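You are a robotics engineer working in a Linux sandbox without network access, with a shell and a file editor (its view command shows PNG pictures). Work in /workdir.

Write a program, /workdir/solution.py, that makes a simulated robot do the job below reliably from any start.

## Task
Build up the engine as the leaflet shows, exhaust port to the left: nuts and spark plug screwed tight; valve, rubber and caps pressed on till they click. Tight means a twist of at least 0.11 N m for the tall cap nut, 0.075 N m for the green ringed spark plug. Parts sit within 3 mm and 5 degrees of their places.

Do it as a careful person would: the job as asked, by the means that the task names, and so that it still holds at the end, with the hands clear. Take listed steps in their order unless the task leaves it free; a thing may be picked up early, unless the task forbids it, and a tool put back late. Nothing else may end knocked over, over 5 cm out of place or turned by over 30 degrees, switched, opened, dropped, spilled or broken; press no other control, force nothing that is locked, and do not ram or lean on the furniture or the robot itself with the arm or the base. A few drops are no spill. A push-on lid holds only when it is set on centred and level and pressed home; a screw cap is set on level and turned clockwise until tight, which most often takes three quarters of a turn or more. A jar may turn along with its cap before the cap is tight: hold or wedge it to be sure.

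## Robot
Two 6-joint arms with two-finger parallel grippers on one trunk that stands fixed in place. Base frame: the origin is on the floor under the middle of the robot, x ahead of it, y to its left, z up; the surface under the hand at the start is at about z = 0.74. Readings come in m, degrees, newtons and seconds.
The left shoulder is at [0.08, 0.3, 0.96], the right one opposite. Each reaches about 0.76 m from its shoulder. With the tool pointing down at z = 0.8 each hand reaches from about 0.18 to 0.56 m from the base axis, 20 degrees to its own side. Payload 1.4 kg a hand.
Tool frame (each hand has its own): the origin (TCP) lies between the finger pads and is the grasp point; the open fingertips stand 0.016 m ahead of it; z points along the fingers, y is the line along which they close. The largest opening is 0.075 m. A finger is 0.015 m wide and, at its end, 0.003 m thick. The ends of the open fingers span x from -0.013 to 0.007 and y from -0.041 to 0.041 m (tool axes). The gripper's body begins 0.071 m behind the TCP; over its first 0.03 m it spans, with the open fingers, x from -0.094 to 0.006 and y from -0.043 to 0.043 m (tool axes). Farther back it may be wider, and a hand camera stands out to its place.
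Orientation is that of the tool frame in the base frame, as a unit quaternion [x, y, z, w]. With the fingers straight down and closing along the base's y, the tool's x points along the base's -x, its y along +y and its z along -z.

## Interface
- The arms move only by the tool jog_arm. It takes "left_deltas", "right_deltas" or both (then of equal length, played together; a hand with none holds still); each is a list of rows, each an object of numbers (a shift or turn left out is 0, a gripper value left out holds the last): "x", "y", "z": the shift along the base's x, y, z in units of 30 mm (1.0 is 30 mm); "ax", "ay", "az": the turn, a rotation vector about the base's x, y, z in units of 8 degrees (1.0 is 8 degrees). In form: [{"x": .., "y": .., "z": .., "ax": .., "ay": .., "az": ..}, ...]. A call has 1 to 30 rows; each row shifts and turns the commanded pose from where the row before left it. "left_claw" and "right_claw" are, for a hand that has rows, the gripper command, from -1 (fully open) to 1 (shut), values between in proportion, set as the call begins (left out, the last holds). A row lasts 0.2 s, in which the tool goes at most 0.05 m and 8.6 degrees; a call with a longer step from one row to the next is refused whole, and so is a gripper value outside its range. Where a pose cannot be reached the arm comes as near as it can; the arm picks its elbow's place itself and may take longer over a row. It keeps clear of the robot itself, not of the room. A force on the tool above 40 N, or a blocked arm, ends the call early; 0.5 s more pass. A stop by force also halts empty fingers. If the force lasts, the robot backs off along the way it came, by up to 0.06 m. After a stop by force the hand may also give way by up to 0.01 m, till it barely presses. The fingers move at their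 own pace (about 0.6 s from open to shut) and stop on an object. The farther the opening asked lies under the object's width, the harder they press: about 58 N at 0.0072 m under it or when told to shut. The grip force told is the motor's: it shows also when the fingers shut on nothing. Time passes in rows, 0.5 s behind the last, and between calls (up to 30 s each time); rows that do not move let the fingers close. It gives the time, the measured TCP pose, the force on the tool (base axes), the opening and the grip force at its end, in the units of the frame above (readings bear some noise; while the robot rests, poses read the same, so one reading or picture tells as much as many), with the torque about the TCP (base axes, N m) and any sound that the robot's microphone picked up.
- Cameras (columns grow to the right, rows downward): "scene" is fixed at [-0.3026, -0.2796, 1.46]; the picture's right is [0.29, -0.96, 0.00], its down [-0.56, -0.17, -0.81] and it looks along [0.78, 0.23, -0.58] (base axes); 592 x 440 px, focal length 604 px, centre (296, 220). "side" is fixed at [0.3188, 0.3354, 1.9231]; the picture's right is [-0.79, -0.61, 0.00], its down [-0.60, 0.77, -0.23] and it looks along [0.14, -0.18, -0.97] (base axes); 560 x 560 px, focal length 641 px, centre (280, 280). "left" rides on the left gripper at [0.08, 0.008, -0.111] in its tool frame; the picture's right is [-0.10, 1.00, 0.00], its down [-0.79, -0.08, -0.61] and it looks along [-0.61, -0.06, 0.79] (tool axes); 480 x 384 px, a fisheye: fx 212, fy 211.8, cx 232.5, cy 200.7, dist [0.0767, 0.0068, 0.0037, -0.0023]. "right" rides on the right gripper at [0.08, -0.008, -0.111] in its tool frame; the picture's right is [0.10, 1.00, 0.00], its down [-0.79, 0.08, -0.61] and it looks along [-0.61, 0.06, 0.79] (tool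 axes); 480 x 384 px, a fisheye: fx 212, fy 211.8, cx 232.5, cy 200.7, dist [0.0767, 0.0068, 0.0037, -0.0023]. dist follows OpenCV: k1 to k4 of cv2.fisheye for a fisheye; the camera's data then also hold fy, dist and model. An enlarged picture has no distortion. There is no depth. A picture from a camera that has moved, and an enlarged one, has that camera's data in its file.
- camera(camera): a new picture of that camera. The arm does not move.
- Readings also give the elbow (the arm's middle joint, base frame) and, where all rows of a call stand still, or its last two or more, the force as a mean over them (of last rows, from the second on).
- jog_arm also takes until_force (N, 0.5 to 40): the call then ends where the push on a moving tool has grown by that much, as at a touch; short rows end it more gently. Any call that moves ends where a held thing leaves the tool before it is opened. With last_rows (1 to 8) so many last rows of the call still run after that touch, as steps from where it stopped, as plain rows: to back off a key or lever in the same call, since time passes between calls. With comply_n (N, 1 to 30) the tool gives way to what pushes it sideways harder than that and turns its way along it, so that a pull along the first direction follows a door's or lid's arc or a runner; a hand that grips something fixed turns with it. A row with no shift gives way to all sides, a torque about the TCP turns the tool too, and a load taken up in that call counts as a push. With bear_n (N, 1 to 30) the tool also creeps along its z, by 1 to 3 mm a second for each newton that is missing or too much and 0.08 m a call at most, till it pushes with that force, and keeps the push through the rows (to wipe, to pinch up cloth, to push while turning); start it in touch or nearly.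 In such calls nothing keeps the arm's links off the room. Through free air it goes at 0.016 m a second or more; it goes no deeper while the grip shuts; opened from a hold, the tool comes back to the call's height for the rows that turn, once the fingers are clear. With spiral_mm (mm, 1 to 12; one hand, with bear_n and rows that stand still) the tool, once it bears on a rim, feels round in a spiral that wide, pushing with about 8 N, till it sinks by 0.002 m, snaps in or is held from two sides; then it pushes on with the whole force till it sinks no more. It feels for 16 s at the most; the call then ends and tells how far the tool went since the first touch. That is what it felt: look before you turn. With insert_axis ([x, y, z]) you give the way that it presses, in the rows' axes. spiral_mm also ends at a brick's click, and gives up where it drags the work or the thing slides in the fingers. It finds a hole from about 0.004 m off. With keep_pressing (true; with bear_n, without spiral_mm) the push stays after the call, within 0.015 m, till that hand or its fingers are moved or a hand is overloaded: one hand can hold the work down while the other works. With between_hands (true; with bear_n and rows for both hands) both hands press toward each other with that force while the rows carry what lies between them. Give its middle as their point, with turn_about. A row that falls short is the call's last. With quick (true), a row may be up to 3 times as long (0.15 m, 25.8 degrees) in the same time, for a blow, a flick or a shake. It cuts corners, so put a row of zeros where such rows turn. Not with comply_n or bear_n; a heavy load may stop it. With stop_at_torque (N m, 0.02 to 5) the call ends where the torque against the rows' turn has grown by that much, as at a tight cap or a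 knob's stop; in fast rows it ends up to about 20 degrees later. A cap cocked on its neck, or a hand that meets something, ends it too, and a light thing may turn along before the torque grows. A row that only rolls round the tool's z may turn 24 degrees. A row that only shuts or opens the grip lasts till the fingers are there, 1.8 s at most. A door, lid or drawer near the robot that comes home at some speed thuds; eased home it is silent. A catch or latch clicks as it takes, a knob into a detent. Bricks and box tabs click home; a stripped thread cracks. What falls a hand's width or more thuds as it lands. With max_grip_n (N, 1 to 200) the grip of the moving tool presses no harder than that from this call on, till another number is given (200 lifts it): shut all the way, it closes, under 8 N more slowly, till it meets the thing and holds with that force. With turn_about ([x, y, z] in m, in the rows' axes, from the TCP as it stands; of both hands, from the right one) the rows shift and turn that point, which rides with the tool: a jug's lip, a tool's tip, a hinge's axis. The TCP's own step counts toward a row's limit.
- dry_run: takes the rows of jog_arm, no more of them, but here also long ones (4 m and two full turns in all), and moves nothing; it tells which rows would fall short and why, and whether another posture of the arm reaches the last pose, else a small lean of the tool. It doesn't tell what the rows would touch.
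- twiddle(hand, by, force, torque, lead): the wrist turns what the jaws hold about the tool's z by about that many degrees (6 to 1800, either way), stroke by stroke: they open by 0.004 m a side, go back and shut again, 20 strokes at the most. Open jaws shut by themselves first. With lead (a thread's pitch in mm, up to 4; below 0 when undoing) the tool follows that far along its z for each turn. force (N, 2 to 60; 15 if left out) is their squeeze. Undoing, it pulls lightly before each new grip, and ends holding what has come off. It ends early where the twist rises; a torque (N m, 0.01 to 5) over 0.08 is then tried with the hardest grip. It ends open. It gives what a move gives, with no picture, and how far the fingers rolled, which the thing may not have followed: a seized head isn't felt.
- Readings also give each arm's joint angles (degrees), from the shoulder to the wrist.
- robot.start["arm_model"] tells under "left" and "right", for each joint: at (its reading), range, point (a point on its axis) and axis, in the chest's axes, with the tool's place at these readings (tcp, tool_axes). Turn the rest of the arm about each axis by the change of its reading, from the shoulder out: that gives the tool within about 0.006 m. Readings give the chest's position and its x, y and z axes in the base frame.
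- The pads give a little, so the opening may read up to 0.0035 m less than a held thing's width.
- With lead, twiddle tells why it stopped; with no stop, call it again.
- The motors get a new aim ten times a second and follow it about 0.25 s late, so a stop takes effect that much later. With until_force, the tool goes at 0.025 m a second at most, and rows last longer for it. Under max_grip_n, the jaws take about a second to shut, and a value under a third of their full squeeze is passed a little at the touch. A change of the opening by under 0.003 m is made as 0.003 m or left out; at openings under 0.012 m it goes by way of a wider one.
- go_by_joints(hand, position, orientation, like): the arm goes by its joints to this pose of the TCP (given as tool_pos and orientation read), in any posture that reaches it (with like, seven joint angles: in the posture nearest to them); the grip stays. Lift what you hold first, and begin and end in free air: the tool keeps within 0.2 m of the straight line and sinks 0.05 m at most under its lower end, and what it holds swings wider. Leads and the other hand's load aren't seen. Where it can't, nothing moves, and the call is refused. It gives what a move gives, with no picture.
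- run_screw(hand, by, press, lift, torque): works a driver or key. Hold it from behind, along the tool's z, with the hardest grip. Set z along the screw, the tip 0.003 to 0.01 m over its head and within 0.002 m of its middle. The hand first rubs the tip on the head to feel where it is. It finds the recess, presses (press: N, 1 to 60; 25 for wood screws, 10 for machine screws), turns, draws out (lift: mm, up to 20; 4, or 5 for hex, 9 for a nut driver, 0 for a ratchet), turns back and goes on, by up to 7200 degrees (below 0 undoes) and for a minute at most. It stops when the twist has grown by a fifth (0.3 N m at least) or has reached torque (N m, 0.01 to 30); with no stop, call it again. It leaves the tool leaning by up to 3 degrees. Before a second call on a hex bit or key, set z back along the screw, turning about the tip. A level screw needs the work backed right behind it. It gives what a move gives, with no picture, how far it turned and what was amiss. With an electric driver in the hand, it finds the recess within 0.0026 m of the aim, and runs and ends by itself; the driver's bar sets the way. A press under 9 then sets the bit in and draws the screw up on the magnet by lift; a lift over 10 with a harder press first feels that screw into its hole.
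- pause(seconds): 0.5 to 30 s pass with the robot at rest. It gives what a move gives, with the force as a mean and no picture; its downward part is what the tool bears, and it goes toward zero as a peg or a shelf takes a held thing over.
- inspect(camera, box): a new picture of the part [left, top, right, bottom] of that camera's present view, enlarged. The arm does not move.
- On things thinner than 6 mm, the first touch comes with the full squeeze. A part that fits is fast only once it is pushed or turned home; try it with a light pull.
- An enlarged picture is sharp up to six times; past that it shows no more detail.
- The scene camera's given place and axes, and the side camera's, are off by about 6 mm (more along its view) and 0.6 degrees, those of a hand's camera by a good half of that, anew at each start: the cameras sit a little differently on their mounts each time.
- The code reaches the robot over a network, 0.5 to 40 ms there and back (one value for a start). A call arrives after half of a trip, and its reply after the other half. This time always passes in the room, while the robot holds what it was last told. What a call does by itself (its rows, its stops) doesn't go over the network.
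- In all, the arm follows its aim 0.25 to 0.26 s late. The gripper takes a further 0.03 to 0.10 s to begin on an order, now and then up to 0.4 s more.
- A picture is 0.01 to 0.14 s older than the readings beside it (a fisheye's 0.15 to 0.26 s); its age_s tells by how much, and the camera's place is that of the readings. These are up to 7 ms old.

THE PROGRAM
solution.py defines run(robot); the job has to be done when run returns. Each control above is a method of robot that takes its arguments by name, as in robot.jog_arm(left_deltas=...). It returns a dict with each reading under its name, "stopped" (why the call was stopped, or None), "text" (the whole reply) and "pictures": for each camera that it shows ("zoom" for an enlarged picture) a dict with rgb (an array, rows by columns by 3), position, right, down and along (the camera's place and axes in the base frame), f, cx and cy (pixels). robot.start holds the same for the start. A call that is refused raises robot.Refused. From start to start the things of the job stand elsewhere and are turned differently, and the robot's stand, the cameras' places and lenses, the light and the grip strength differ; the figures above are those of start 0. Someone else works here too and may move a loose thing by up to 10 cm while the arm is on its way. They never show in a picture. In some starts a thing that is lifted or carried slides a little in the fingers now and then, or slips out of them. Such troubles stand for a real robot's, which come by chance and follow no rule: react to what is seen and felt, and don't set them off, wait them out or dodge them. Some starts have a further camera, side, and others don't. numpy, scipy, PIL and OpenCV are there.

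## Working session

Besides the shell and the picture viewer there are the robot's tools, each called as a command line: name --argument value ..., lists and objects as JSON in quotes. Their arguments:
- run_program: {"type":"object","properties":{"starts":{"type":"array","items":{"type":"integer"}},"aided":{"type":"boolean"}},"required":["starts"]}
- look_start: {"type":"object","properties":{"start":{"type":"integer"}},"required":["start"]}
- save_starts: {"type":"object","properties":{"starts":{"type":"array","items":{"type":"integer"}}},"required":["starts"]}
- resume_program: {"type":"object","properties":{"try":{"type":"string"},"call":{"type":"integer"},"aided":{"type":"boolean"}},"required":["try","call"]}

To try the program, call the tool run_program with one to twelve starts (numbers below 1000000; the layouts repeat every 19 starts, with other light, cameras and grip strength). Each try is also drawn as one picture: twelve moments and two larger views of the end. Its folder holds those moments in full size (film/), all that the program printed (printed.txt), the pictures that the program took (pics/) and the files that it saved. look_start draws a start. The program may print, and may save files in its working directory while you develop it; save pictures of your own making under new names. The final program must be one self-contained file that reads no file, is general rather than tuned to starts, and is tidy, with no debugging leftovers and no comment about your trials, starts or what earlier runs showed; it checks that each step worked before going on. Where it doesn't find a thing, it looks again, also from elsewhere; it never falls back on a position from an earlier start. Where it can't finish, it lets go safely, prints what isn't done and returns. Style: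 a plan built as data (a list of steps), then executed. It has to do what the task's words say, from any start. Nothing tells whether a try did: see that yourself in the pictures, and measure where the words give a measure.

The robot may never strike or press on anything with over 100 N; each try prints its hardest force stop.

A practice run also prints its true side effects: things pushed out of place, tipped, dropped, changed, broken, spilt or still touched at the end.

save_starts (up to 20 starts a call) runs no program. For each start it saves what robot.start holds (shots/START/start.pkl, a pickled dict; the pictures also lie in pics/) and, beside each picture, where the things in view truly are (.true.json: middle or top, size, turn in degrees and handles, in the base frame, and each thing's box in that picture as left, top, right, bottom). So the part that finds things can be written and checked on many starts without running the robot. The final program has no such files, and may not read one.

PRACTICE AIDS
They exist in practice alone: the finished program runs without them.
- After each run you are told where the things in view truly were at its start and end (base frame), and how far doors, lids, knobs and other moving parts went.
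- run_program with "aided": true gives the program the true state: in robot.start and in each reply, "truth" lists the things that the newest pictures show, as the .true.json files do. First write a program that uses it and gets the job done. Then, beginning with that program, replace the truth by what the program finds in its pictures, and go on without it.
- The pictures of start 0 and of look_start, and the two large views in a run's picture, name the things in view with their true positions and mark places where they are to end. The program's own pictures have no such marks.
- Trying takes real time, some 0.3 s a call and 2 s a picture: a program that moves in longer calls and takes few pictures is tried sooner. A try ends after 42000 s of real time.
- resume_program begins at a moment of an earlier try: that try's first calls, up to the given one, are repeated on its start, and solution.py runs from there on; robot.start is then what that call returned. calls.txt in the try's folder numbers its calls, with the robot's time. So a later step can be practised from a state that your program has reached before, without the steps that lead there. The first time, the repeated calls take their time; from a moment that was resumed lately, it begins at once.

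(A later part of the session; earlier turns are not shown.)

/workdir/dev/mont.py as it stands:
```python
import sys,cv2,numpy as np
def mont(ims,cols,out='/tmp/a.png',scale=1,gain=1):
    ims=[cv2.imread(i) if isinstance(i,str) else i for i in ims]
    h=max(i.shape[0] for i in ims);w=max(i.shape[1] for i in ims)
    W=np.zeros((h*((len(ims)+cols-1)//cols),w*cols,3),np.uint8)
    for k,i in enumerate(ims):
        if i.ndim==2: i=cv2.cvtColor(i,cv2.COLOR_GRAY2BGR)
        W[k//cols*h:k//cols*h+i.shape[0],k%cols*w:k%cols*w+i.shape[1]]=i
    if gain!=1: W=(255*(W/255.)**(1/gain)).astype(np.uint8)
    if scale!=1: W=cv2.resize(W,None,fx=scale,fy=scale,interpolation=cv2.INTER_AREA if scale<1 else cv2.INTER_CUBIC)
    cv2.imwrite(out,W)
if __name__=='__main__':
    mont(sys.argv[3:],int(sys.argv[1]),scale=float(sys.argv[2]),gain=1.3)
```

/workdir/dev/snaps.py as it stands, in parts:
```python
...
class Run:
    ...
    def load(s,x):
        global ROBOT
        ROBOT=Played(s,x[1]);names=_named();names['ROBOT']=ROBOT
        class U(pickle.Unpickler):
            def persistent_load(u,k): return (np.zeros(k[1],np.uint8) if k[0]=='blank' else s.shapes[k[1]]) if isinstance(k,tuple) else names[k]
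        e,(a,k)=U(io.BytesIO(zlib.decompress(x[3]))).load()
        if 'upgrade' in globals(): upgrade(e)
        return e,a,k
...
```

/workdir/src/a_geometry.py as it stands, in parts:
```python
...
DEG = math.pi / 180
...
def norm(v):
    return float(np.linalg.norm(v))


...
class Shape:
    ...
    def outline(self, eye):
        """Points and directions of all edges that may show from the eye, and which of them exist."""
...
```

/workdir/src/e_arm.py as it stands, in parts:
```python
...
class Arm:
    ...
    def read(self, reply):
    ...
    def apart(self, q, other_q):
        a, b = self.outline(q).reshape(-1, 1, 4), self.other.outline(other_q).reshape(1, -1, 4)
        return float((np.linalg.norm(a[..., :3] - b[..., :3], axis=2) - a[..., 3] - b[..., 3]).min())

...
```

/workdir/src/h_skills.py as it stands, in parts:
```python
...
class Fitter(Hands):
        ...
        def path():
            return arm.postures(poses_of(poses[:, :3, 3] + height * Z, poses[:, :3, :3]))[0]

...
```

```bash
cd /workdir; sed -n '/CK call 705/,$p' runs/064_start16/log.txt | grep -v "step\|settle" | cut -c1-220; grep -E "^7(0[6-9]|[1-5][0-9]) " runs/064_start16/replies.txt | grep -v inspect | cut -c1-420 | sed 's/ \/ \(left\|right\) joints allow[^/]*//g' | grep -v "stopped=None | t: [0-9.]*$"
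```

```text
CK call 705 t 940 cpu 150 done 7 barrel
712 look at head gasket [(array([-1.32,  0.44, -0.09, -0.48,  0.21,  0.16]), 1.06)]
712 plan head gasket 7.01 [('right', 'hold 5 lean 16', 'skew 15', 25, [-0.0, 0.0, 0.16], 1.0)]
head gasket: the right arm was stopped: out of reach
CK call 715 t 963 cpu 151 trouble
725 look at head gasket [(array([ 1.06,  0.4 ,  0.25,  0.51, -0.31, -0.13]), 1.13)]
725 plan head gasket 7.28 [('left', 'hold 23 lean 31', 'skew 34', 41, [-0.0, 0.0, 0.16], 1.0)]
728 level [ 0.55 -0.43 -0.46 -0.12 -0.49  0.  ]
729 examine head gasket 0.99 [-0.9  -1.07  1.01 -0.46 -0.17  0.02]
731 examine head gasket 1.00 [ 1.76  1.28  0.99  0.38 -0.21  0.1 ]
733 examine head gasket 1.00 [-0.5  -0.75 -0.79 -0.29  0.12  0.11]
739   sink 1.51 short 1.18
740 grip 15.80 of 18.96 16.60 [-6.35 -0.02  2.04  0.42  1.35  0.38]
head gasket: the left arm was stopped: stopped in row 4 (left hand): the held thing left the tool; the commanded pose is now the measured one
CK call 741 t 1013 cpu 154 trouble
753 look at head gasket [(array([-17.07,   4.18, -33.22,  -6.16, -24.78,   4.75]), 1.08)]
753 plan head gasket 3.45 [('right', 'hold 26 lean 42', 'skew 0', 33, [-0.0, -0.0, 0.16], 1.0)]
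head gasket: the right arm was stopped: out of reach
CK call 756 t 1037 cpu 154 trouble
Traceback (most recent call last):
  File "solution.py", line 3205, in run
    try: script(ROBOT,STATE)
         ~~~~~~^^^^^^^^^^^^^
  File "solution.py", line 3261, in script
    for a in e.arms: a.park()
                     ~~~~~~^^
  File "solution.py", line 1305, in park
    self.travel(goal, rest=0)
    ~~~~~~~~~~~^^^^^^^^^^^^^^
  File "solution.py", line 1286, in travel
    self.follow(self.divided(self.route(goal), speed, 8 * DEG)[1:], rest, free=True)
    ~~~~~~~~~~~^^^^^^^^^^^^^^^^^^^^^^^^^^^^^^^^^^^^^^^^^^^^^^^^^^^^^^^^^^^^^^^^^^^^^
  File "solution.py", line 1274, in follow
    raise Trouble(f"the {self.side} arm was stopped: {trouble}")
<run_path>.Trouble: the left arm was stopped: out of reach
CK call 759 t 1041 cpu 154 crash
706 jog_arm {'right_deltas': 17} stopped=None | t: 944.6/ stops so far: 2, the hardest at 41 N
707 jog_arm {'left_deltas': 13} stopped=None | t: 948.2/ stops so far: 2, the hardest at 41 N
710 jog_arm {'left_deltas': 12} stopped=None | t: 951.8/ stops so far: 2, the hardest at 41 N
713 jog_arm {'left_deltas': 8} stopped=None | t: 955.9/ stops so far: 2, the hardest at 41 N
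714 jog_arm {'right_deltas': 1, 'right_claw': 0.326347881661056, 'max_grip_n': 200} stopped=None | t: 956.8/ stops so far: 2, the hardest at 41 N
715 jog_arm {'right_deltas': 30} stopped=None | t: 962.9 / right hand out of reach, approached as far as the arm can: row 27 (row 27: the arm would meet the other arm; short by 0.039 m and 6.0 degrees)/ stops so far: 2, the hardest at 41 N
716 jog_arm {'left_deltas': 5} stopped=None | t: 964.7/ stops so far: 2, the hardest at 41 N
717 go_by_joints {'hand': 'right', 'position': [0.2988738661652882, 0.26876014326914394, 0.848420570603148], 'orientation': [0.9668316595529587, -0.1189810644889649, -0.018651720091012767, -0.22523801126095727], 'like': [69.1, 64.2, 0.0, 40.9, 50.0, 81.9, -95.1]} stopped=None | t: 965.6 / stops so far: 2, the hardest at 41 N
718 jog_arm {'right_deltas': 27} stopped=None | t: 971.7/ stops so far: 2, the hardest at 41 N
719 go_by_joints {'hand': 'left', 'position': [0.22356084881161664, 0.283103723584906, 1.0560785900644363], 'orientation': [0.04588586202740663, 0.9326769949288509, -0.016882296110659452, 0.3573836857979419], 'like': [6.2, -49.7, 0.0, 122.8, 64.6, 90.1, 0.3]} stopped=None | t: 972.6 / stops so far: 2, the hardest at 41 N
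720 jog_arm {'left_deltas': 24} stopped=None | t: 978.3/ stops so far: 2, the hardest at 41 N
723 jog_arm {'left_deltas': 23} stopped=None | t: 984.2/ stops so far: 2, the hardest at 41 N
726 jog_arm {'left_deltas': 1, 'left_claw': -0.09217237432038528, 'max_grip_n': 200} stopped=None | t: 987.3/ stops so far: 2, the hardest at 41 N
727 jog_arm {'left_deltas': 20} stopped=None | t: 992.0/ stops so far: 2, the hardest at 41 N
730 jog_arm {'left_deltas': 10} stopped=None | t: 996.3/ stops so far: 2, the hardest at 41 N
732 jog_arm {'left_deltas': 6} stopped=None | t: 998.5/ stops so far: 2, the hardest at 41 N
734 jog_arm {'left_deltas': 5} stopped=None | t: 1000.5/ stops so far: 2, the hardest at 41 N
735 jog_arm {'left_deltas': 3} stopped=None | t: 1001.9/ stops so far: 2, the hardest at 41 N
736 jog_arm {'left_deltas': 3} stopped=None | t: 1003.2/ stops so far: 2, the hardest at 41 N
737 jog_arm {'left_deltas': 3} stopped=None | t: 1004.5/ stops so far: 2, the hardest at 41 N
738 jog_arm {'left_deltas': 3} stopped=None | t: 1005.8/ stops so far: 2, the hardest at 41 N
739 jog_arm {'left_deltas': 6} stopped=None | t: 1007.7/ stops so far: 2, the hardest at 41 N
740 jog_arm {'left_deltas': 7, 'left_claw': 1.0, 'max_grip_n': 20} stopped=None | t: 1011.4/ stops so far: 2, the hardest at 41 N
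741 jog_arm {'left_deltas': 8} stopped=stopped in row 4 (left hand): the held thing left the tool; the commanded pose is now the measured one | t: 1013.4/ stops so far: 2, the hardest at 41 N / stopped in row 4 (left hand): the held thing left the tool; the commanded pose is now the measured one
742 jog_arm {'left_deltas': 3} stopped=None | t: 1014.7/ stops so far: 2, the hardest at 41 N
743 jog_arm {'left_deltas': 5} stopped=None | t: 1016.4/ stops so far: 2, the hardest at 41 N
744 jog_arm {'right_deltas': 5} stopped=None | t: 1018.1/ stops so far: 2, the hardest at 41 N
745 go_by_joints {'hand': 'right', 'position': [0.21876238871436482, -0.31390269522316017, 1.049518947103893], 'orientation': [0.030730190609777455, 0.9357374326682709, -0.016235699766024, 0.3509807894195738], 'like': [-5.3, -50.2, 0.0, 124.1, 65.3, 89.2, -1.6]} stopped=None | t: 1019.0 / stops so far: 2, the hardest at 41 N
746 jog_arm {'right_deltas': 1} stopped=None | t: 1020.1/ stops so far: 2, the hardest at 41 N
747 go_by_joints {'hand': 'left', 'position': [0.34392706217511704, 0.25711492576059164, 0.814764194516311], 'orientation': [-0.4683885425161126, 0.8532610549303272, 0.22727016204059503, 0.030100146591973423], 'like': [12.6, 32.1, 0.0, 107.9, 57.1, 112.1, 72.7]} stopped=None | t: 1021.0 / stops so far: 2, the hardest at 41 N
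748 jog_arm {'left_deltas': 6} stopped=None | t: 1022.9/ stops so far: 2, the hardest at 41 N
751 jog_arm {'left_deltas': 15} stopped=None | t: 1027.1/ stops so far: 2, the hardest at 41 N
754 jog_arm {'left_deltas': 6} stopped=None | t: 1030.1/ stops so far: 2, the hardest at 41 N
755 jog_arm {'right_deltas': 1, 'right_claw': 0.12782835044360752, 'max_grip_n': 200} stopped=None | t: 1031.2/ stops so far: 2, the hardest at 41 N
756 jog_arm {'right_deltas': 30} stopped=None | t: 1037.4 / right hand out of reach, approached as far as the arm can: row 27 (row 27: the arm would meet the other arm; short by 0.012 m and 1.0 degrees)/ stops so far: 2, the hardest at 41 N
757 jog_arm {'left_deltas': 5} stopped=None | t: 1039.3/ stops so far: 2, the hardest at 41 N
758 go_by_joints {'hand': 'left', 'position': [0.22366886602440308, 0.28690106498265017, 1.0545947553633188], 'orientation': [0.03876741938293914, 0.9338665935512152, -0.013433259070031395, 0.35526021476404335], 'like': [3.8, -49.5, 0.0, 123.0, 64.3, 89.4, -0.7]} stopped=None | t: 1040.3 / stops so far: 2, the hardest at 41 N
759 jog_arm {'left_deltas': 1} stopped=None | t: 1041.2 / left hand out of reach, approached as far as the arm can: row 1 (row 1: the arm would meet the other arm; short by 0.021 m and 3.0 degrees)/ stops so far: 2, the hardest at 41 N
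```

```bash
cd /workdir/dev; cat > vs.py <<'EOF'
"""vs.py run first last [cols] [scale]: sheet of overlay pictures"""
import sys,glob,cv2,numpy as np,os
d=sorted(glob.glob(f'/workdir/runs/{sys.argv[1]}*'))[0]
spec=sys.argv[2].split(',');cols=int(sys.argv[3]) if len(sys.argv)>3 else 4;sc=float(sys.argv[4]) if len(sys.argv)>4 else .7
def ok(n): return any(int(s.split('-')[0])<=n<=int(s.split('-')[-1]) for s in spec)
fs=[f for f in sorted(glob.glob(d+'/v*.jpg')) if ok(int(os.path.basename(f)[1:5]))][:24]
ims=[cv2.resize(cv2.imread(f),(int(480*sc),)*2,interpolation=cv2.INTER_AREA) for f in fs];ims+=[ims[0]*0]*(-len(ims)%cols)
cv2.imwrite(sys.argv[5] if len(sys.argv)>5 else '/tmp/a.png',np.vstack([np.hstack(ims[k:k+cols]) for k in range(0,len(ims),cols)]))
EOF
python3 vs.py 064_start1 612-638 4 .7; python3 vs.py 064_start16 725-753 4 .7 /tmp/b.png
```

```text
(no output)
```

View /tmp/a.png

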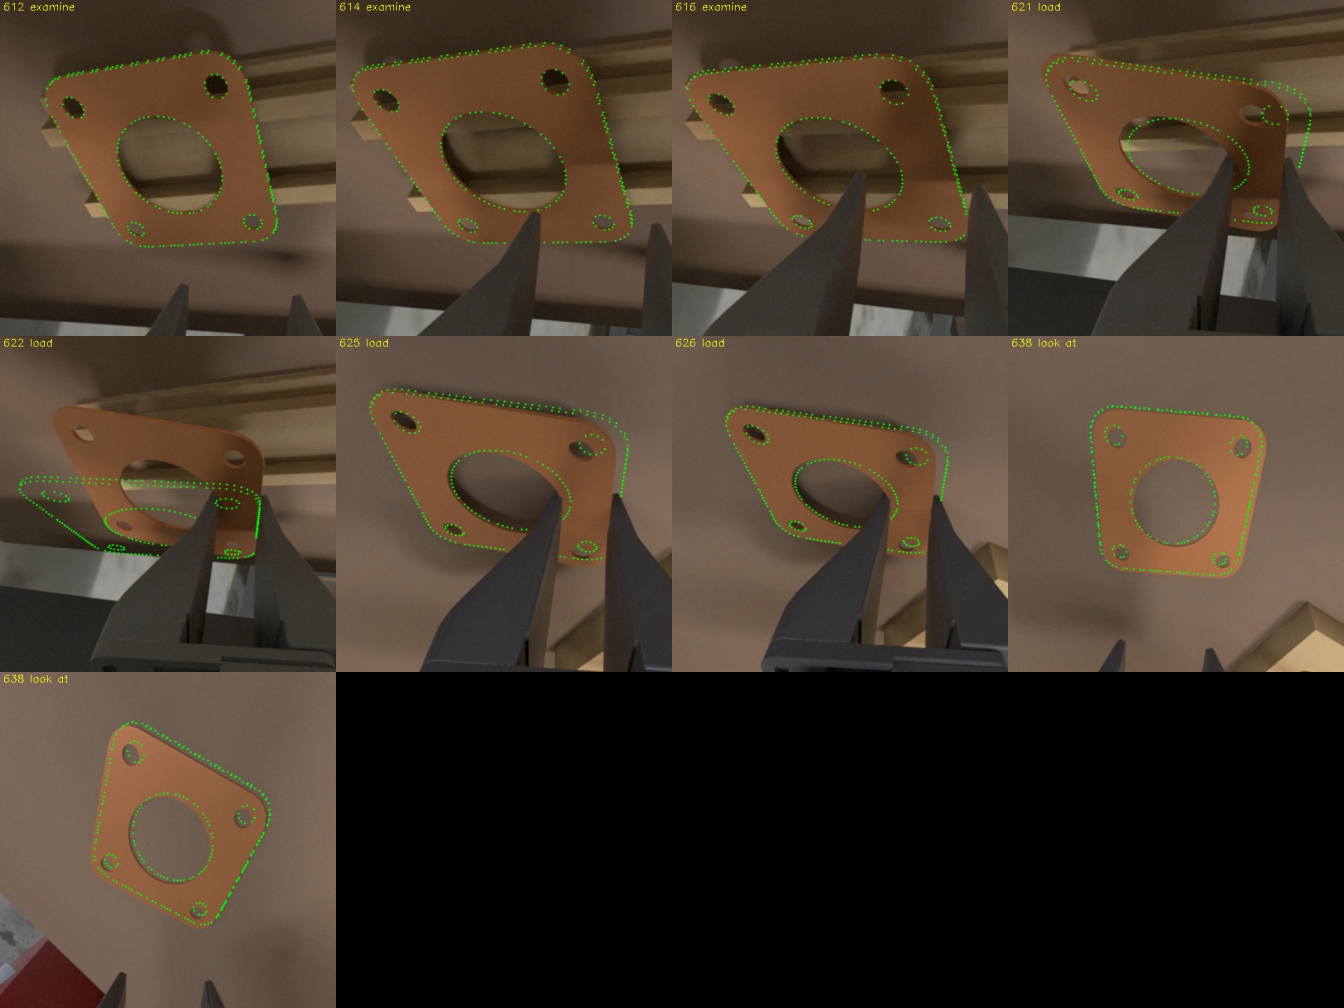

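View /tmp/b.png

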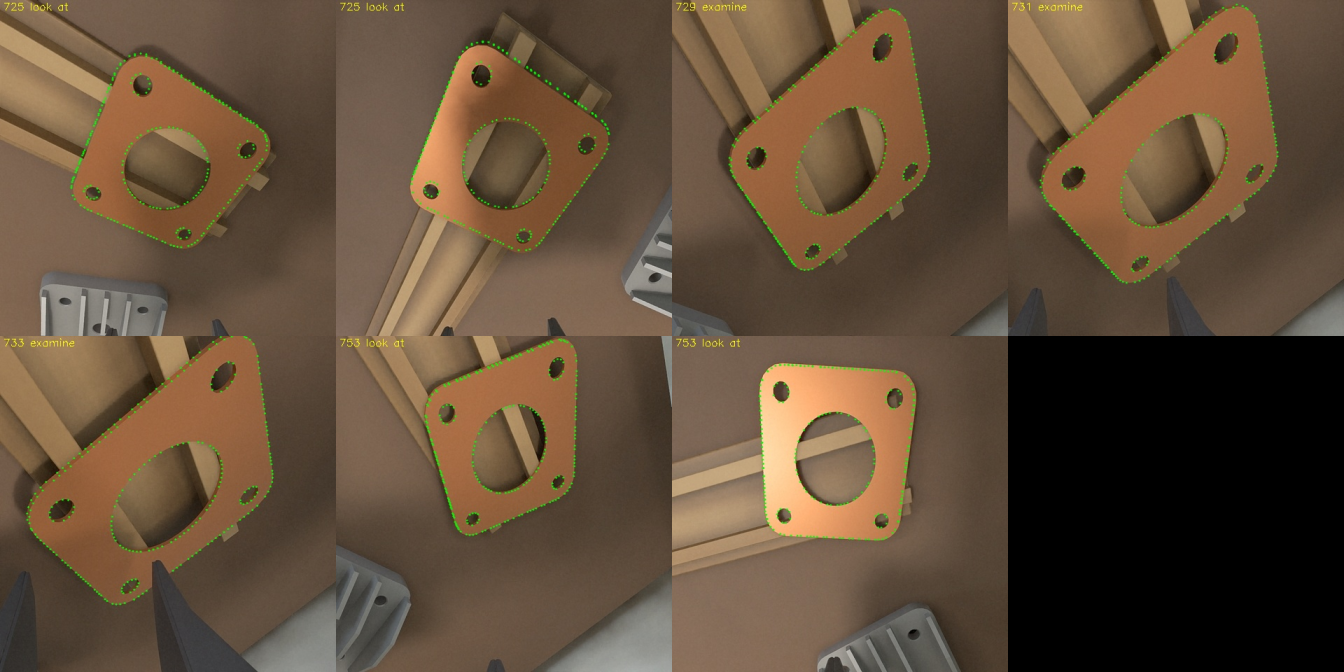

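```bash
cd /workdir; sed -n '/CK call 500/,/CK call 681/p' runs/064_start4/log.txt | grep -v "step\|settle" | sed 's/ sd \[.*//' | cut -c1-150 | awk 'NR<32 || NR>85'; cd dev; python3 vs.py 064_start4 525-532,640-668 6 .5
```

```text
CK call 500 t 593 cpu 123 done 4 dowel
507 look at dowel [(array([ 2.07, -0.09,  0.09,  0.05, -0.2 ,  4.88]), 0.93)]
507 plan dowel 1.29 [('left', 'hold 23 lean 42', 'skew 0', 24, [-0.03, -0.03, 0.09], 1.0)]
510 level [-0.36  0.96  0.23 -0.12 -0.06 -0.03]
511 examine dowel 0.84 [-0.48 -0.48  0.73 -0.24 -0.12  0.99]
513 examine dowel 0.81 [ -0.51  -0.94   2.18  -0.6   -0.74 -19.71]
515 examine dowel 0.86 [-0.56 -0.93 -0.33  0.46  0.83 -0.16]
521 grip 8.90 of 10.00 37.00 [ 0.92  0.63 -0.41  0.35  0.21  0.27]
523 load dowel 0.89 [-0.14  0.14 -0.2  -0.2   0.99  0.43] opening 8.90
525 load dowel 0.88 [-0.31 -0.12  0.26  0.17 -1.25 -0.31] opening 8.90
526 watched True
527 orient right [ 0.59 -1.53 -0.11  0.07 -0.17  0.01]
528 orient left [-0.46 -0.08 -0.76 -0.19 -0.22 -0.24]
529 load dowel 0.83 [ 0.69  0.18 -0.9  -0.17  2.    0.  ] opening 8.90
532 line up [0. 0. 0. 0. 0. 0.] [0. 0. 0.] part [0. 0. 0. 0. 0. 0.]
533 load dowel 0.89 [-0.41 -0.12  0.32  0.   -2.2   0.01] opening 8.90
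533 off [0.34 1.86] height 3.80 [ 0.46  1.06 -0.  ]
536 line up [0. 0. 0. 0. 0. 0.] [0. 0. 0.] part [0. 0. 0. 0. 0. 0.]
537 load dowel 0.83 [ 0.76  0.32 -0.96 -0.06  2.26 -0.04] opening 8.90
537 off [-0.1  -0.27] height 4.24 [-1.59 -0.26 -0.  ]
538   sink 11.24 short 7.34
539   sink 11.24 short 6.82
541 line up [0. 0. 0. 0. 0. 0.] [0. 0. 0.] part [0. 0. 0. 0. 0. 0.]
541 lowered [-0.79  0.16 -0.24  1.44  0.2  -0.  ]
543 orient left [-0.92  0.01 -0.64 -0.07 -0.   -0.18]
544 load dowel 0.90 [-0.5  -0.36  0.6   0.07 -1.9  -0.16] opening 8.90
547 line up [0. 0. 0. 0. 0. 0.] [0. 0. 0.] part [ 0.  0.  0.  0.  0. -0.]
548 load dowel 0.83 [ 0.15  0.01 -0.11 -0.09  1.69  0.32] opening 8.90
548 off [-0.7   2.08] height 9.48 [-1.49 -1.67 -0.01]
551 line up [0. 0. 0. 0. 0. 0.] [0. 0. 0.] part [ 0.  0.  0.  0. -0. -0.]
552 load dowel 0.83 [ 0.41  0.41 -0.57  0.11  1.68 -0.25] opening 8.90
637 load dowel 0.85 [ 0.35 -0.04 -0.48  0.06 -0.1  -0.22] opening 8.40
638 watched True
639 orient right [-1.19  0.15  0.23  0.24 -0.17  0.03]
640 orient left [ 0.83  2.49 -0.4  -0.25 -0.12 -0.09]
641 load dowel 0.86 [ 0.34 -0.06 -0.56  0.39  0.85 -1.01] opening 8.40
644 line up [0. 0. 0. 0. 0. 0.] [0. 0. 0.] part [0. 0. 0. 0. 0. 0.]
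645 load dowel 0.82 [ 0.2   0.03 -0.31  0.17  0.4  -0.47] opening 8.40
645 off [ 0.42 -1.22] height 8.62 [-0.42 -1.51 -0.01]
648 line up [0. 0. 0. 0. 0. 0.] [0. 0. 0.] part [ 0.  0.  0. -0. -0. -0.]
649 load dowel 0.85 [ 1.61 -0.28 -2.51  0.04  4.8  -0.12] opening 8.40
649 off [ 3.34 -3.58] height 4.60 [-3.8  -4.54 -0.  ]
652 line up [0. 0. 0. 0. 0. 0.] [0. 0. 0.] part [ 0.  0.  0. -0. -0.  0.]
653 load dowel 0.87 [ 0.46  0.75 -0.75 -0.02 -0.1   0.03] opening 8.40
653 off [ 0.28 -2.89] height 2.28 [-0.49 -0.4  -0.  ]
656 line up [0. 0. 0. 0. 0. 0.] [0. 0. 0.] part [ 0.  0.  0. -0. -0.  0.]
657 load dowel 0.86 [ 0.49  0.13 -0.78  0.1   0.11 -0.11] opening 8.40
657 off [ 1.51 -1.22] height 3.08 [ 0.91 -1.46 -0.  ]
660 line up [0. 0. 0. 0. 0. 0.] [0. 0. 0.] part [ 0.  0.  0. -0. -0.  0.]
661 load dowel 0.85 [ 0.18 -0.09 -0.29  0.03 -0.   -0.13] opening 8.40
661 off [ 0.84 -0.53] height 2.79 [ 1.19 -1.26 -0.  ]
664 line up [0. 0. 0. 0. 0. 0.] [0. 0. 0.] part [ 0.  0.  0.  0.  0. -0.]
665 load dowel 0.82 [-0.06  0.12  0.04 -0.21 -0.29  0.65] opening 8.40
665 off [-0.48  0.06] height 3.98 [ 1.29 -0.4  -0.  ]
666   sink 10.98 short 1.61
668 line up [0. 0. 0. 0. 0. 0.] [0. 0. 0.] part [ 0.  0.  0. -0. -0.  0.]
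668 lowered [ 1.77 -0.9  -3.34 -1.28  0.28  0.  ]
CK call 672 t 792 cpu 131 placed dowel
673 orient left [-1.15 -0.99 -0.06  0.01 -0.24 -0.3 ]
674 locate dowel [0.27 0.38 0.39 0.47] [ 2.07 -0.43  9.39  2.84  1.08  0.38]
677 orient left [ 1.66  1.06 -2.36  0.22  0.3   0.09]
678 locate dowel [0.38 0.44 0.28 0.26] [ 0.59  0.44  3.94  3.25 -2.43  0.02]
680 orient left [-1.67 -0.73  0.32 -0.11 -0.26 -0.17]
681 locate dowel [0.45 0.39 0.46 0.36] [-2.35 -0.28  6.95  0.77  5.69  0.16]
dowel: the dowel is not at its seat
CK call 681 t 805 cpu 131 trouble
```

View /tmp/a.png

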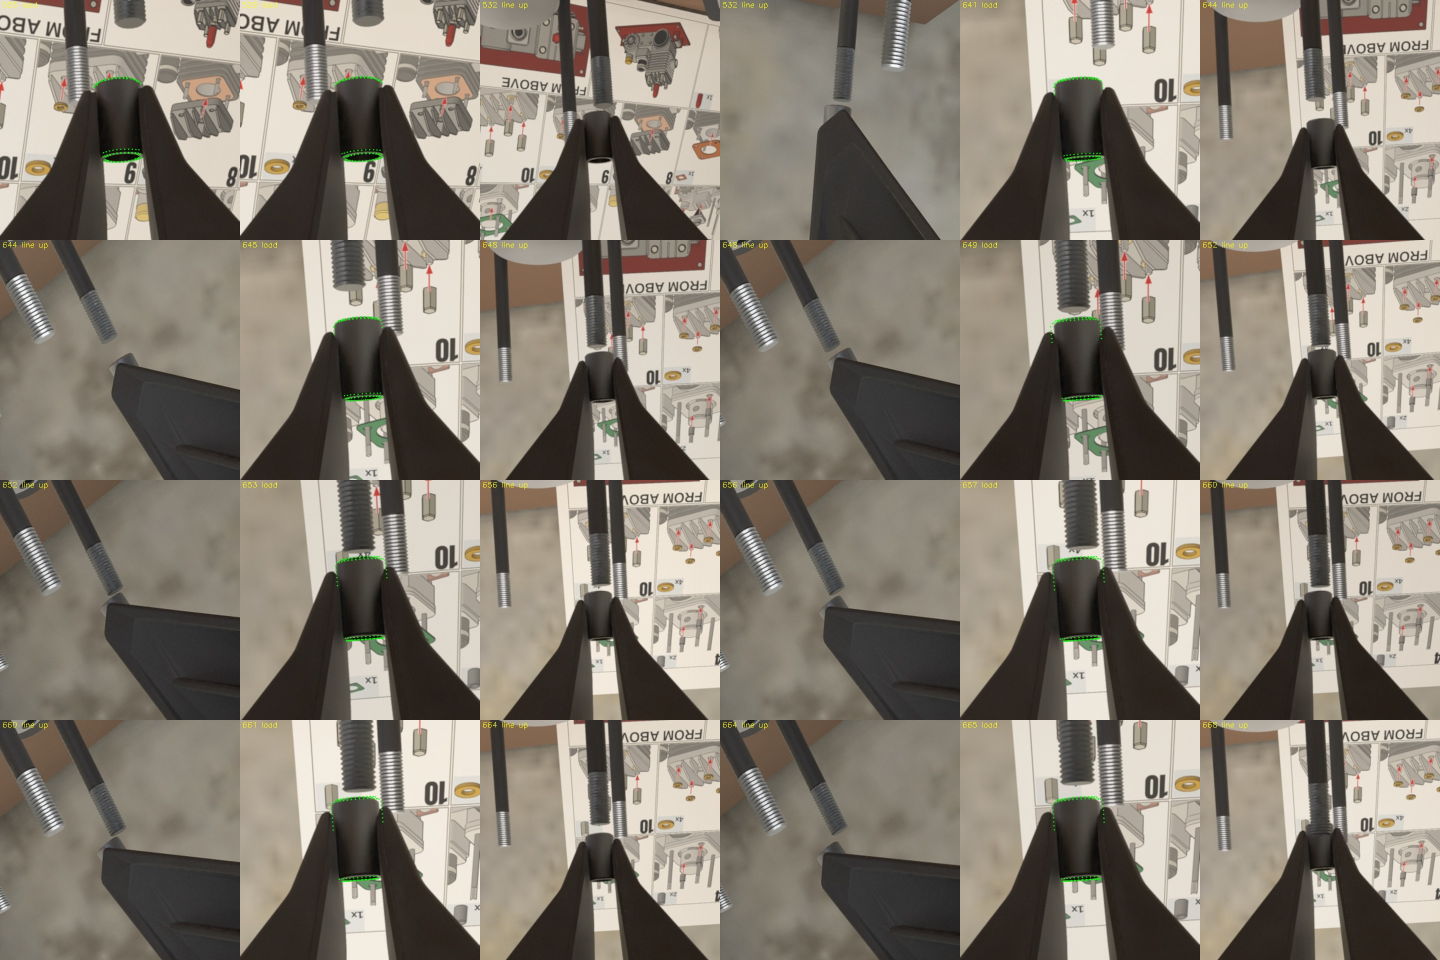

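```bash
cd /workdir/dev; cat src/f_start.py ../src/f_start.py 2>/dev/null | sed -n 1,187p; grep "line up" ../runs/064_start4/log.txt | cut -c1-60 | awk 'NR%4==0'
```

```text
# ---------------------------------------------------------------- getting one's bearings

def tint(rgb):
    """Redness, yellowness and brightness, all as logarithms."""
    r, g, b = np.moveaxis(np.log(np.asarray(rgb, np.float32) + 8), -1, 0)
    return np.stack([r - g, g - b, (r + g + b) / 3], -1)


def lock(view, engine, frame, covers=(), turn_by=8, reach=24):
    """Find a badly known frame that carries the camera by the engine's edges. Gives the match."""
    start, results = frame.T.copy(), []
    ray = unit(engine.centre() - view.eye())
    motions = [about(view.eye(), rot(ray * a * DEG)) for a in range(-turn_by, turn_by + 1, 2)]
    for _, motion, glance in guesses(view, engine, covers, motions, reach, 5, keep=2):
        frame.T = start.copy()
        move_frame(frame, inv(glance @ motion))
        fit([(view, engine)], [frame], covers, reach=12 * MM)
        match, count = fit([(view, engine)], [frame], covers, 5 * MM)[0]
        results.append((match * min(count / 150, 1), frame.T.copy(), frame.spread))
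    match, frame.T, frame.spread = max(results, key=lambda result: result[0])
    return match


def spot_engine(view):
    """The engine, found by its red plate, and how well it matches."""
    cell = 4 * MM
    grid = np.stack(np.broadcast_arrays(np.arange(0.15, 0.95, cell)[None], np.arange(-0.7, 0.7, cell)[:, None], TABLE), -1)
    colour = tint(cv2.remap(view.soft, view.project(grid).astype(np.float32), None, cv2.INTER_LINEAR))
    red = ((colour[..., 0] > 0.5) & (colour[..., 1] < 0.5 * colour[..., 0])).astype(np.uint8)
    red = cv2.morphologyEx(red, cv2.MORPH_OPEN, np.ones((2, 2), np.uint8))
    blobs = cv2.connectedComponents(cv2.dilate(red, np.ones((9, 9), np.uint8)))[1] * red
    sizes = np.bincount(blobs.ravel(), minlength=2)
    best, shape = (None, 0.0), engine_shape()
    for number in 1 + np.argsort(-sizes[1:])[:3]:
        if sizes[number] < 100:
            break
        points = grid[blobs == number]
        middle = (points.min(0) + points.max(0)) / 2
        tries = []
        for yaw in np.arange(-200, 21, 5) * DEG:
            body = Body("engine", shape, pose(middle - 0.055 * compass(yaw), rot(Z * yaw)))
            tries.append(guesses(view, body, [], [np.eye(4)], 16, 4)[0] + (body,))
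        for _, _, glance, body in sorted(tries, key=lambda item: -item[0])[:3]:
            body.T[:3, 3] = view.on_level(view.project(apply(glance, body.T[:3, 3])), TABLE)
            start = body.doubt((0.05, 0.05, 0.02), (0.05, 0.05, 0.2)).T.copy()
            fit([(view, body)], [body], reach=15 * MM)
            match, count = fit([(view, body)], [body], reach=7 * MM)[0]
            if match * min(count / 150, 1) > best[1] and norm(body.T[:3, 3] - start[:3, 3]) < 0.08:
                best = body, match * min(count / 150, 1)
        if best[1] > 0.6:
            break
    return best


def find_mount(arm):
    """Find how the camera sits on the hand from the look of the fingers."""
    camera, pairs, results = Frame(arm.mount).doubt(4 * MM, 0.3 * DEG), [], []
    for opening in (0.07, 0.03):
        arm.jaws(opening, rows=3)
        view = arm.picture(apply(arm.hand.T, [0, 0, -0.015]), 0.075)
        view.frame, view.covers = camera, [Body("palm", PALM, np.eye(4), halo=3 * MM)]
        pairs += [(view, Body("finger", finger.shape, finger.T)) for finger in arm.fingers]
    for offset in itertools.product((-9, -3, 3, 9), (-5, 5), (-6, 6)):
        camera.T = nudge(arm.mount, np.r_[offset, 0, 0, 0] * MM)
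        fit(pairs, [camera], reach=7 * MM)
        results.append((min(match for match, _ in fit(pairs, [camera])), camera.T))
    match, T = max(results, key=lambda result: result[0])
    trace('mount', np.array([m for m, _ in results]), between(arm.mount, T)[:3] * 1000)
    if match > 0.55:
        arm.mount = T
    return match > 0.55


BENCH = (-0.57, -0.247), (0.55, 0.44)


def unknown_shape():
    """The space that is kept out of till the things on the bench have been seen."""
    s = Shape(50)
    s.box((-600, -260, 0), (600, 450, 190), "grey")
    s.solid([(x, y, z) for x in (-560, 130) for y, z in ((100, 0), (250, 380), (450, 380), (450, 0))], "grey")
    return s.finish()


class Eyes:
    """What the two hand cameras find out about the arms and the engine."""

    def __init__(self, robot):
        self.robot, self.room = robot, Room()
        self.arms = [Arm(robot, side, self.room) for side in ("left", "right")]
        self.arms[0].other, self.arms[1].other = self.arms[::-1]
        self.engine, self.sightings = None, []

    def place(self, x, y, z=0.0):
        """A point given in mm in the engine's frame."""
        return apply(self.engine.T, np.array([x, y, z]) * MM)

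    def set_engine(self, engine):
        """Stand the engine level on the bench; the bench's walls go with it."""
        engine.T = pose((*engine.T[:2, 3], TABLE), rot(Z * heading(engine.T[:3, 0])))
        self.engine = self.room.engine = engine
        right, back = engine.T[:3, 0], engine.T[:3, 1]
        self.room.walls = np.array([np.r_[right, -right @ apply(engine.T, (*BENCH[0], 0))],
                                    np.r_[-back, back @ apply(engine.T, (*BENCH[1], 0))]])

    def wide_views(self):
        for arm in self.arms:
            yield arm.picture(np.array([0.48, 0.3 * arm.linkage.foot[1], TABLE]), 0.24)
        for name, picture in self.robot.start["pictures"].items():
            if name not in ("left", "right"):
                twice = {key: 2 * picture[key] for key in ("f", "cx", "cy")}
                twice["rgb"] = cv2.resize(picture["rgb"], None, fx=2, fy=2, interpolation=cv2.INTER_CUBIC)
                axes = rot(rotvec(np.c_[picture["right"], picture["down"], picture["along"]]))
                yield View(twice, Frame(pose(picture["position"], axes)))
        for swivel in (25, 0, 50, -20):
            for arm in self.arms:
                yaw = -math.copysign(swivel * DEG, arm.linkage.foot[1])
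                spot = arm.linkage.foot * [1, 1, 0] + 0.28 * compass(yaw) + 1.06 * Z
                arm.travel(arm.postures(pose(spot, stance(yaw, 20 * DEG)))[0], rest=3)
                yield arm.picture(spot * [1, 1, 0] + 0.15 * compass(yaw) + TABLE * Z, 0.24)
                arm.park()

    def find_engine(self):
        best = None, 0.0
        for count, view in enumerate(self.wide_views()):
            best = max(best, spot_engine(view), key=lambda found: found[1])
            if best[1] > 0.8 or (best[1] > 0.7 and count > 2):
                return best[0]
        if best[1] < 0.5:
            raise Trouble("the engine is not to be seen")
        return best[0]

    def covers(self, arm):
        """What may hide things from an arm's camera."""
        return [body for body in self.room.bodies if body.name != "unknown"] + arm.other.cover()

    def sight(self, arm, rough=False):
        """Take a picture of the engine and learn from it where the hand is. Tells whether that worked."""
        view = arm.picture(self.place(45, 0, 80), 0.15)
        arm.hand.doubt(0.03 if rough else 0.004, 0.08 if rough else 0.02)
        match = lock(view, self.engine, arm.hand, self.covers(arm), *((8, 24) if rough else (0, 8)))
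        if match < 0.7:
            arm.read(arm.reply)
            return False
        self.sightings.append((arm.linkage, arm.q, arm.slack, inv(self.engine.T) @ arm.hand.T, arm.hand.spread / 8))
        return True

    def study(self, arm, views=7):
        """Look at the engine from postures that tell most about the arm's errors."""
        target, done = self.place(45, 0, 70), 0
        for _ in range(2 * views):
            postures = arm.viewpoints(target, (0.27, 0.36), (35, 90))[0]
            postures = postures[thinned(len(postures), 150)]
            doubts = []
            for q in postures:
                influence = arm.linkage.influence(q, np.zeros(6))[1] * np.array([1, 1, 1, 0.15, 0.15, 0.15])[:, None]
                doubts.append(math.log(np.trace(influence @ arm.linkage.spread @ influence.T))
                              - (0.35 if done else 3) * norm((q - arm.q) * JOINT_COST))
            for q in postures[np.argsort(doubts)[::-1]]:
                if norm(q - arm.q) > 0.3 and arm.free(q[None]) > 0.025 and (done > 1 or arm.linkage.true(q)[2][2, 3] > 1.01):
                    arm.travel(q, rest=3)
                    break
            if self.sight(arm, rough=done < 3):
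                done += 1
                calibrate(self.sightings, self.engine, True)
                self.set_engine(self.engine)
                arm.read(arm.reply)
            if done == views:
                return
        if done < 4:
            raise Trouble(f"the {arm.side} camera does not make out the engine")

    def get_bearings(self):
        """Lift the hands, find the engine and learn the errors of the arms and cameras."""
        for arm in self.arms:
            arm.glide(pose(arm.hand.T[:3, 3] + [-0.01, 0, 0.13], stance(0.0, 8 * DEG)), step=0.03)
            if not find_mount(arm):
                arm.glide(shifted(arm.hand.T, [-0.04, 0, 0.02]), step=0.03)
                find_mount(arm)
            arm.jaws(0.06)
        self.set_engine(self.find_engine())
        self.room.bodies = [self.engine, Body("unknown", unknown_shape(), np.eye(4), self.engine)]
        for arm in self.arms:
            arm.other.park()
            self.study(arm)


144 line up [0. 0. 0. 0. 0. 0.] [0. 0. 0.] part [ 0.  0.  0.
194 line up [0. 0. 0. 0. 0. 0.] [0. 0. 0.] part [0. 0. 0. 0.
210 line up [0. 0. 0. 0. 0. 0.] [0. 0. 0.] part [ 0.  0.  0.
228 line up [0. 0. 0. 0. 0. 0.] [0. 0. 0.] part [ 0.  0.  0.
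246 line up [0. 0. 0. 0. 0. 0.] [0. 0. 0.] part [0. 0. 0. 0.
297 line up [0. 0. 0. 0. 0. 0.] [0. 0. 0.] part [0. 0. 0. 0.
313 line up [0. 0. 0. 0. 0. 0.] [0. 0. 0.] part [ 0.  0.  0.
331 line up [0. 0. 0. 0. 0. 0.] [0. 0. 0.] part [ 0.  0.  0.
382 line up [0. 0. 0. 0. 0. 0.] [0. 0. 0.] part [ 0.  0.  0.
437 line up [0. 0. 0. 0. 0. 0.] [0. 0. 0.] part [0. 0. 0. 0.
458 line up [0. 0. 0. 0. 0. 0.] [0. 0. 0.] part [ 0.  0.  0.
474 line up [0. 0. 0. 0. 0. 0.] [0. 0. 0.] part [ 0.  0.  0.
490 line up [0. 0. 0. 0. 0. 0.] [0. 0. 0.] part [ 0.  0.  0.
541 line up [0. 0. 0. 0. 0. 0.] [0. 0. 0.] part [0. 0. 0. 0.
559 line up [0. 0. 0. 0. 0. 0.] [0. 0. 0.] part [ 0.  0.  0.
575 line up [0. 0. 0. 0. 0. 0.] [0. 0. 0.] part [ 0.  0.  0.
594 line up [0. 0. 0. 0. 0. 0.] [0. 0. 0.] part [ 0.  0.  0.
648 line up [0. 0. 0. 0. 0. 0.] [0. 0. 0.] part [ 0.  0.  0.
664 line up [0. 0. 0. 0. 0. 0.] [0. 0. 0.] part [ 0.  0.  0.
```

```bash
cd /workdir/dev; cat t41.py par.sh; cat > t61.py <<'EOF'
exec(open('snaps.py').read())
R=Run('064_start16')
e,a,k=R.load(R.snaps[-1])
for n in (715,716,717,756,757,758,759):
    r=R.replies[n][1]
    for arm in e.arms: arm.command=None;arm.read(r)
    L,Rr=e.arms
    A,B=L.outline(L.q),Rr.outline(Rr.q)
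    D=np.linalg.norm(A[:,None,:3]-B[:,:3],axis=2)-A[:,None,3]-B[:,3]
    i,j=np.unravel_index(D.argmin(),D.shape)
    print(n,L.apart(L.q,Rr.q)*1000,i,j,A[i],B[j],L.q/DEG,Rr.q/DEG)
print(L.linkage.limits/DEG)
EOF
python3 t61.py; grep -h "would meet" ../runs/0[56]*/replies.txt | cut -c1-250 | head
```

```text
exec(open('t30.py').read())
import time
np.set_printoptions(precision=2,suppress=True,linewidth=200)
def mm(T): T=T.copy();T[:3,3]*=MM;return T
def goal_ok(g):
    while np.isfinite(g.costs.min()):
        if g.confirm(int(g.costs.min(1).argmin())): return True
def feas(n):
    e=got(n);done={};out=[];t0=time.time()
    for a in e.arms: a.q=FOLDED
    for s in PLAN:
        base=e.engine if s.bearer is None else done.get(s.bearer)
        parts=[b for b in e.found if b.kind is s.kind and not b.fitted]
        if not parts or base is None: out.append(s.kind.name+':absent');continue
        seat=base.world()@mm(s.seat);best=([],np.inf,parts[0])
        for p in parts:
            goals=[Station(a,p,shifted(seat,s.low*MM*Z),(s.mouth-s.low)*MM+.02,False,steep if s.finish=='press' else None).screen() for a in e.arms]
            m,c=plan_moves(e.arms,p,goals)
            if c<best[1]: best=m,c,p
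            if c<4: break
        m,c,p=best
        if c>8 or len(m)>2:
            r=min(norm((p.centre()-a.linkage.foot)[:2]) for a in e.arms)
            out.append(f"{s.kind.name}:{len(m)}/{c:.0f}"+(f"[r{r:.2f} x{p.centre()[0]:.2f} e{tuple(int(x) for x in apply(inv(e.engine.T),p.centre())*1000)} t{angle(p.T[:3,2],Z)/DEG:.0f} {'' if any(goal_ok(g) for g in goals) else ' NOGOAL'}]" if not m else f'~{norm(rotvec(m[0].skew[:3,:3]))/DEG:.0f}'))
        p.T=seat;p.fitted=True;done[s.kind]=p
        if s.finish=='screw':
            try: e.stroke(p,seat,NUT_THREAD if s.kind is NUT else PLUG_THREAD)
            except Trouble: out.append('NOSTROKE '+s.kind.name)
    print(n,'%.0fs'%(time.time()-t0),' '.join(out),flush=True)
for n in map(int,sys.argv[1:]): feas(n)
# par.sh script.py [layouts]: runs on two cores
s=$1;shift;L=${@:-0 1 2 3 4 5 6 7 8 9 10 11 12 13 14 15 16 17 18}
echo $L | tr ' ' '\n' | xargs -P 2 -n 1 python3 $s > /tmp/par.out 2>/tmp/par.err; sort -n /tmp/par.out | cut -c1-${W:-400}; tail -5 /tmp/par.err | cut -c1-200
715 9.277014245173389 17 13 [0.2  0.29 1.03 0.04] [0.28 0.25 1.   0.04] [ -5.24 -52.42 129.8   60.33  90.04  -0.21] [ 69.07  64.24  40.88  49.95  81.91 -95.11]
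716 21.302053988340944 17 13 [0.2  0.29 1.06 0.04] [0.28 0.25 1.   0.04] [ -6.19 -49.68 122.78  64.55  89.89  -0.3 ] [ 69.07  64.28  40.78  49.99  81.91 -95.4 ]
717 20.722098030451185 17 13 [0.2  0.29 1.06 0.04] [0.28 0.25 1.   0.04] [ -6.19 -49.68 122.75  64.62  89.89  -0.3 ] [ 69.09  64.47  40.17  50.38  82.1  -95.3 ]
756 9.059185003677687 17 13 [0.2  0.29 1.03 0.04] [0.27 0.25 0.99 0.04] [ -4.04 -52.39 130.03  60.41  90.54   0.59] [69.6  60.22 59.37 10.56 93.3   3.8 ]
757 21.92426217233629 17 13 [0.2  0.29 1.06 0.04] [0.27 0.25 0.99 0.04] [ -3.81 -49.52 123.02  64.34  90.61   0.7 ] [69.65 60.19 59.38 10.08 93.39  3.9 ]
758 22.024883477846874 17 13 [0.2  0.29 1.06 0.04] [0.27 0.25 0.99 0.04] [ -3.87 -49.51 122.99  64.41  90.57   0.71] [69.64 60.22 59.32 10.11 93.39  3.9 ]
759 22.145454668353068 17 13 [0.2  0.29 1.06 0.04] [0.27 0.25 0.99 0.04] [ -4.19 -49.79 123.09  64.38  90.49   0.6 ] [69.64 60.22 59.3  10.1  93.39  3.9 ]
[[-100.  100.]
 [ -88.  118.]
 [   2.  175.]
 [ -88.   88.]
 [   2.  178.]
 [-118.  118.]]
9 dry_run {'left_deltas': 5} stopped=None | left hand would fall short: row 5 (row 5: the arm would meet the robot's body; short by 0.016 m and 0.0 degrees; no clear posture reaches the last pose from here)
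12 dry_run {'left_deltas': 5} stopped=None | left hand would fall short: row 5 (row 5: the arm would meet the robot's body; short by 0.013 m and 0.0 degrees; no clear posture reaches the last pose from here; it does with the tool turned by [-9.0, 12.
17 dry_run {'left_deltas': 5} stopped=None | left hand would fall short: row 5 (row 5: the arm would meet the robot's body; short by 0.026 m and 0.0 degrees; no clear posture reaches the last pose from here; it does with the tool turned by [4.0, 28.0
20 dry_run {'left_deltas': 5} stopped=None | left hand would fall short: row 5 (row 5: the arm would meet the robot's body; short by 0.013 m and 0.0 degrees; no clear posture reaches the last pose from here)
24 dry_run {'left_deltas': 5} stopped=None | left hand would fall short: row 5 (row 5: the arm would meet the robot's body; short by 0.013 m and 0.0 degrees; no clear posture reaches the last pose from here; it does with the tool turned by [-7.0, 13.
28 dry_run {'left_deltas': 5} stopped=None | left hand would fall short: row 5 (row 5: the arm would meet the robot's body; short by 0.005 m and 0.0 degrees; no clear posture reaches the last pose from here; it does with the tool turned by [14.0, 6.0
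29 dry_run {'left_deltas': 5} stopped=None | left hand would fall short: row 5 (row 5: the arm would meet the robot's body; short by 0.009 m and 0.0 degrees; no clear posture reaches the last pose from here; it does with the tool turned by [2.0, 13.0
30 dry_run {'left_deltas': 5} stopped=None | left hand would fall short: row 5 (row 5: the arm would meet the robot's body; short by 0.032 m and 0.0 degrees; no clear posture reaches the last pose from here)
31 dry_run {'left_deltas': 5} stopped=None | left hand would fall short: row 5 (row 5: the arm would meet the robot's body; short by 0.009 m and 0.0 degrees; no clear posture reaches the last pose from here; it does with the tool turned by [7.0, 12.0
33 dry_run {'left_deltas': 5} stopped=None | left hand would fall short: row 5 (row 5: the arm would meet the robot's body; short by 0.031 m and 0.0 degrees; no clear posture reaches the last pose from here)
```

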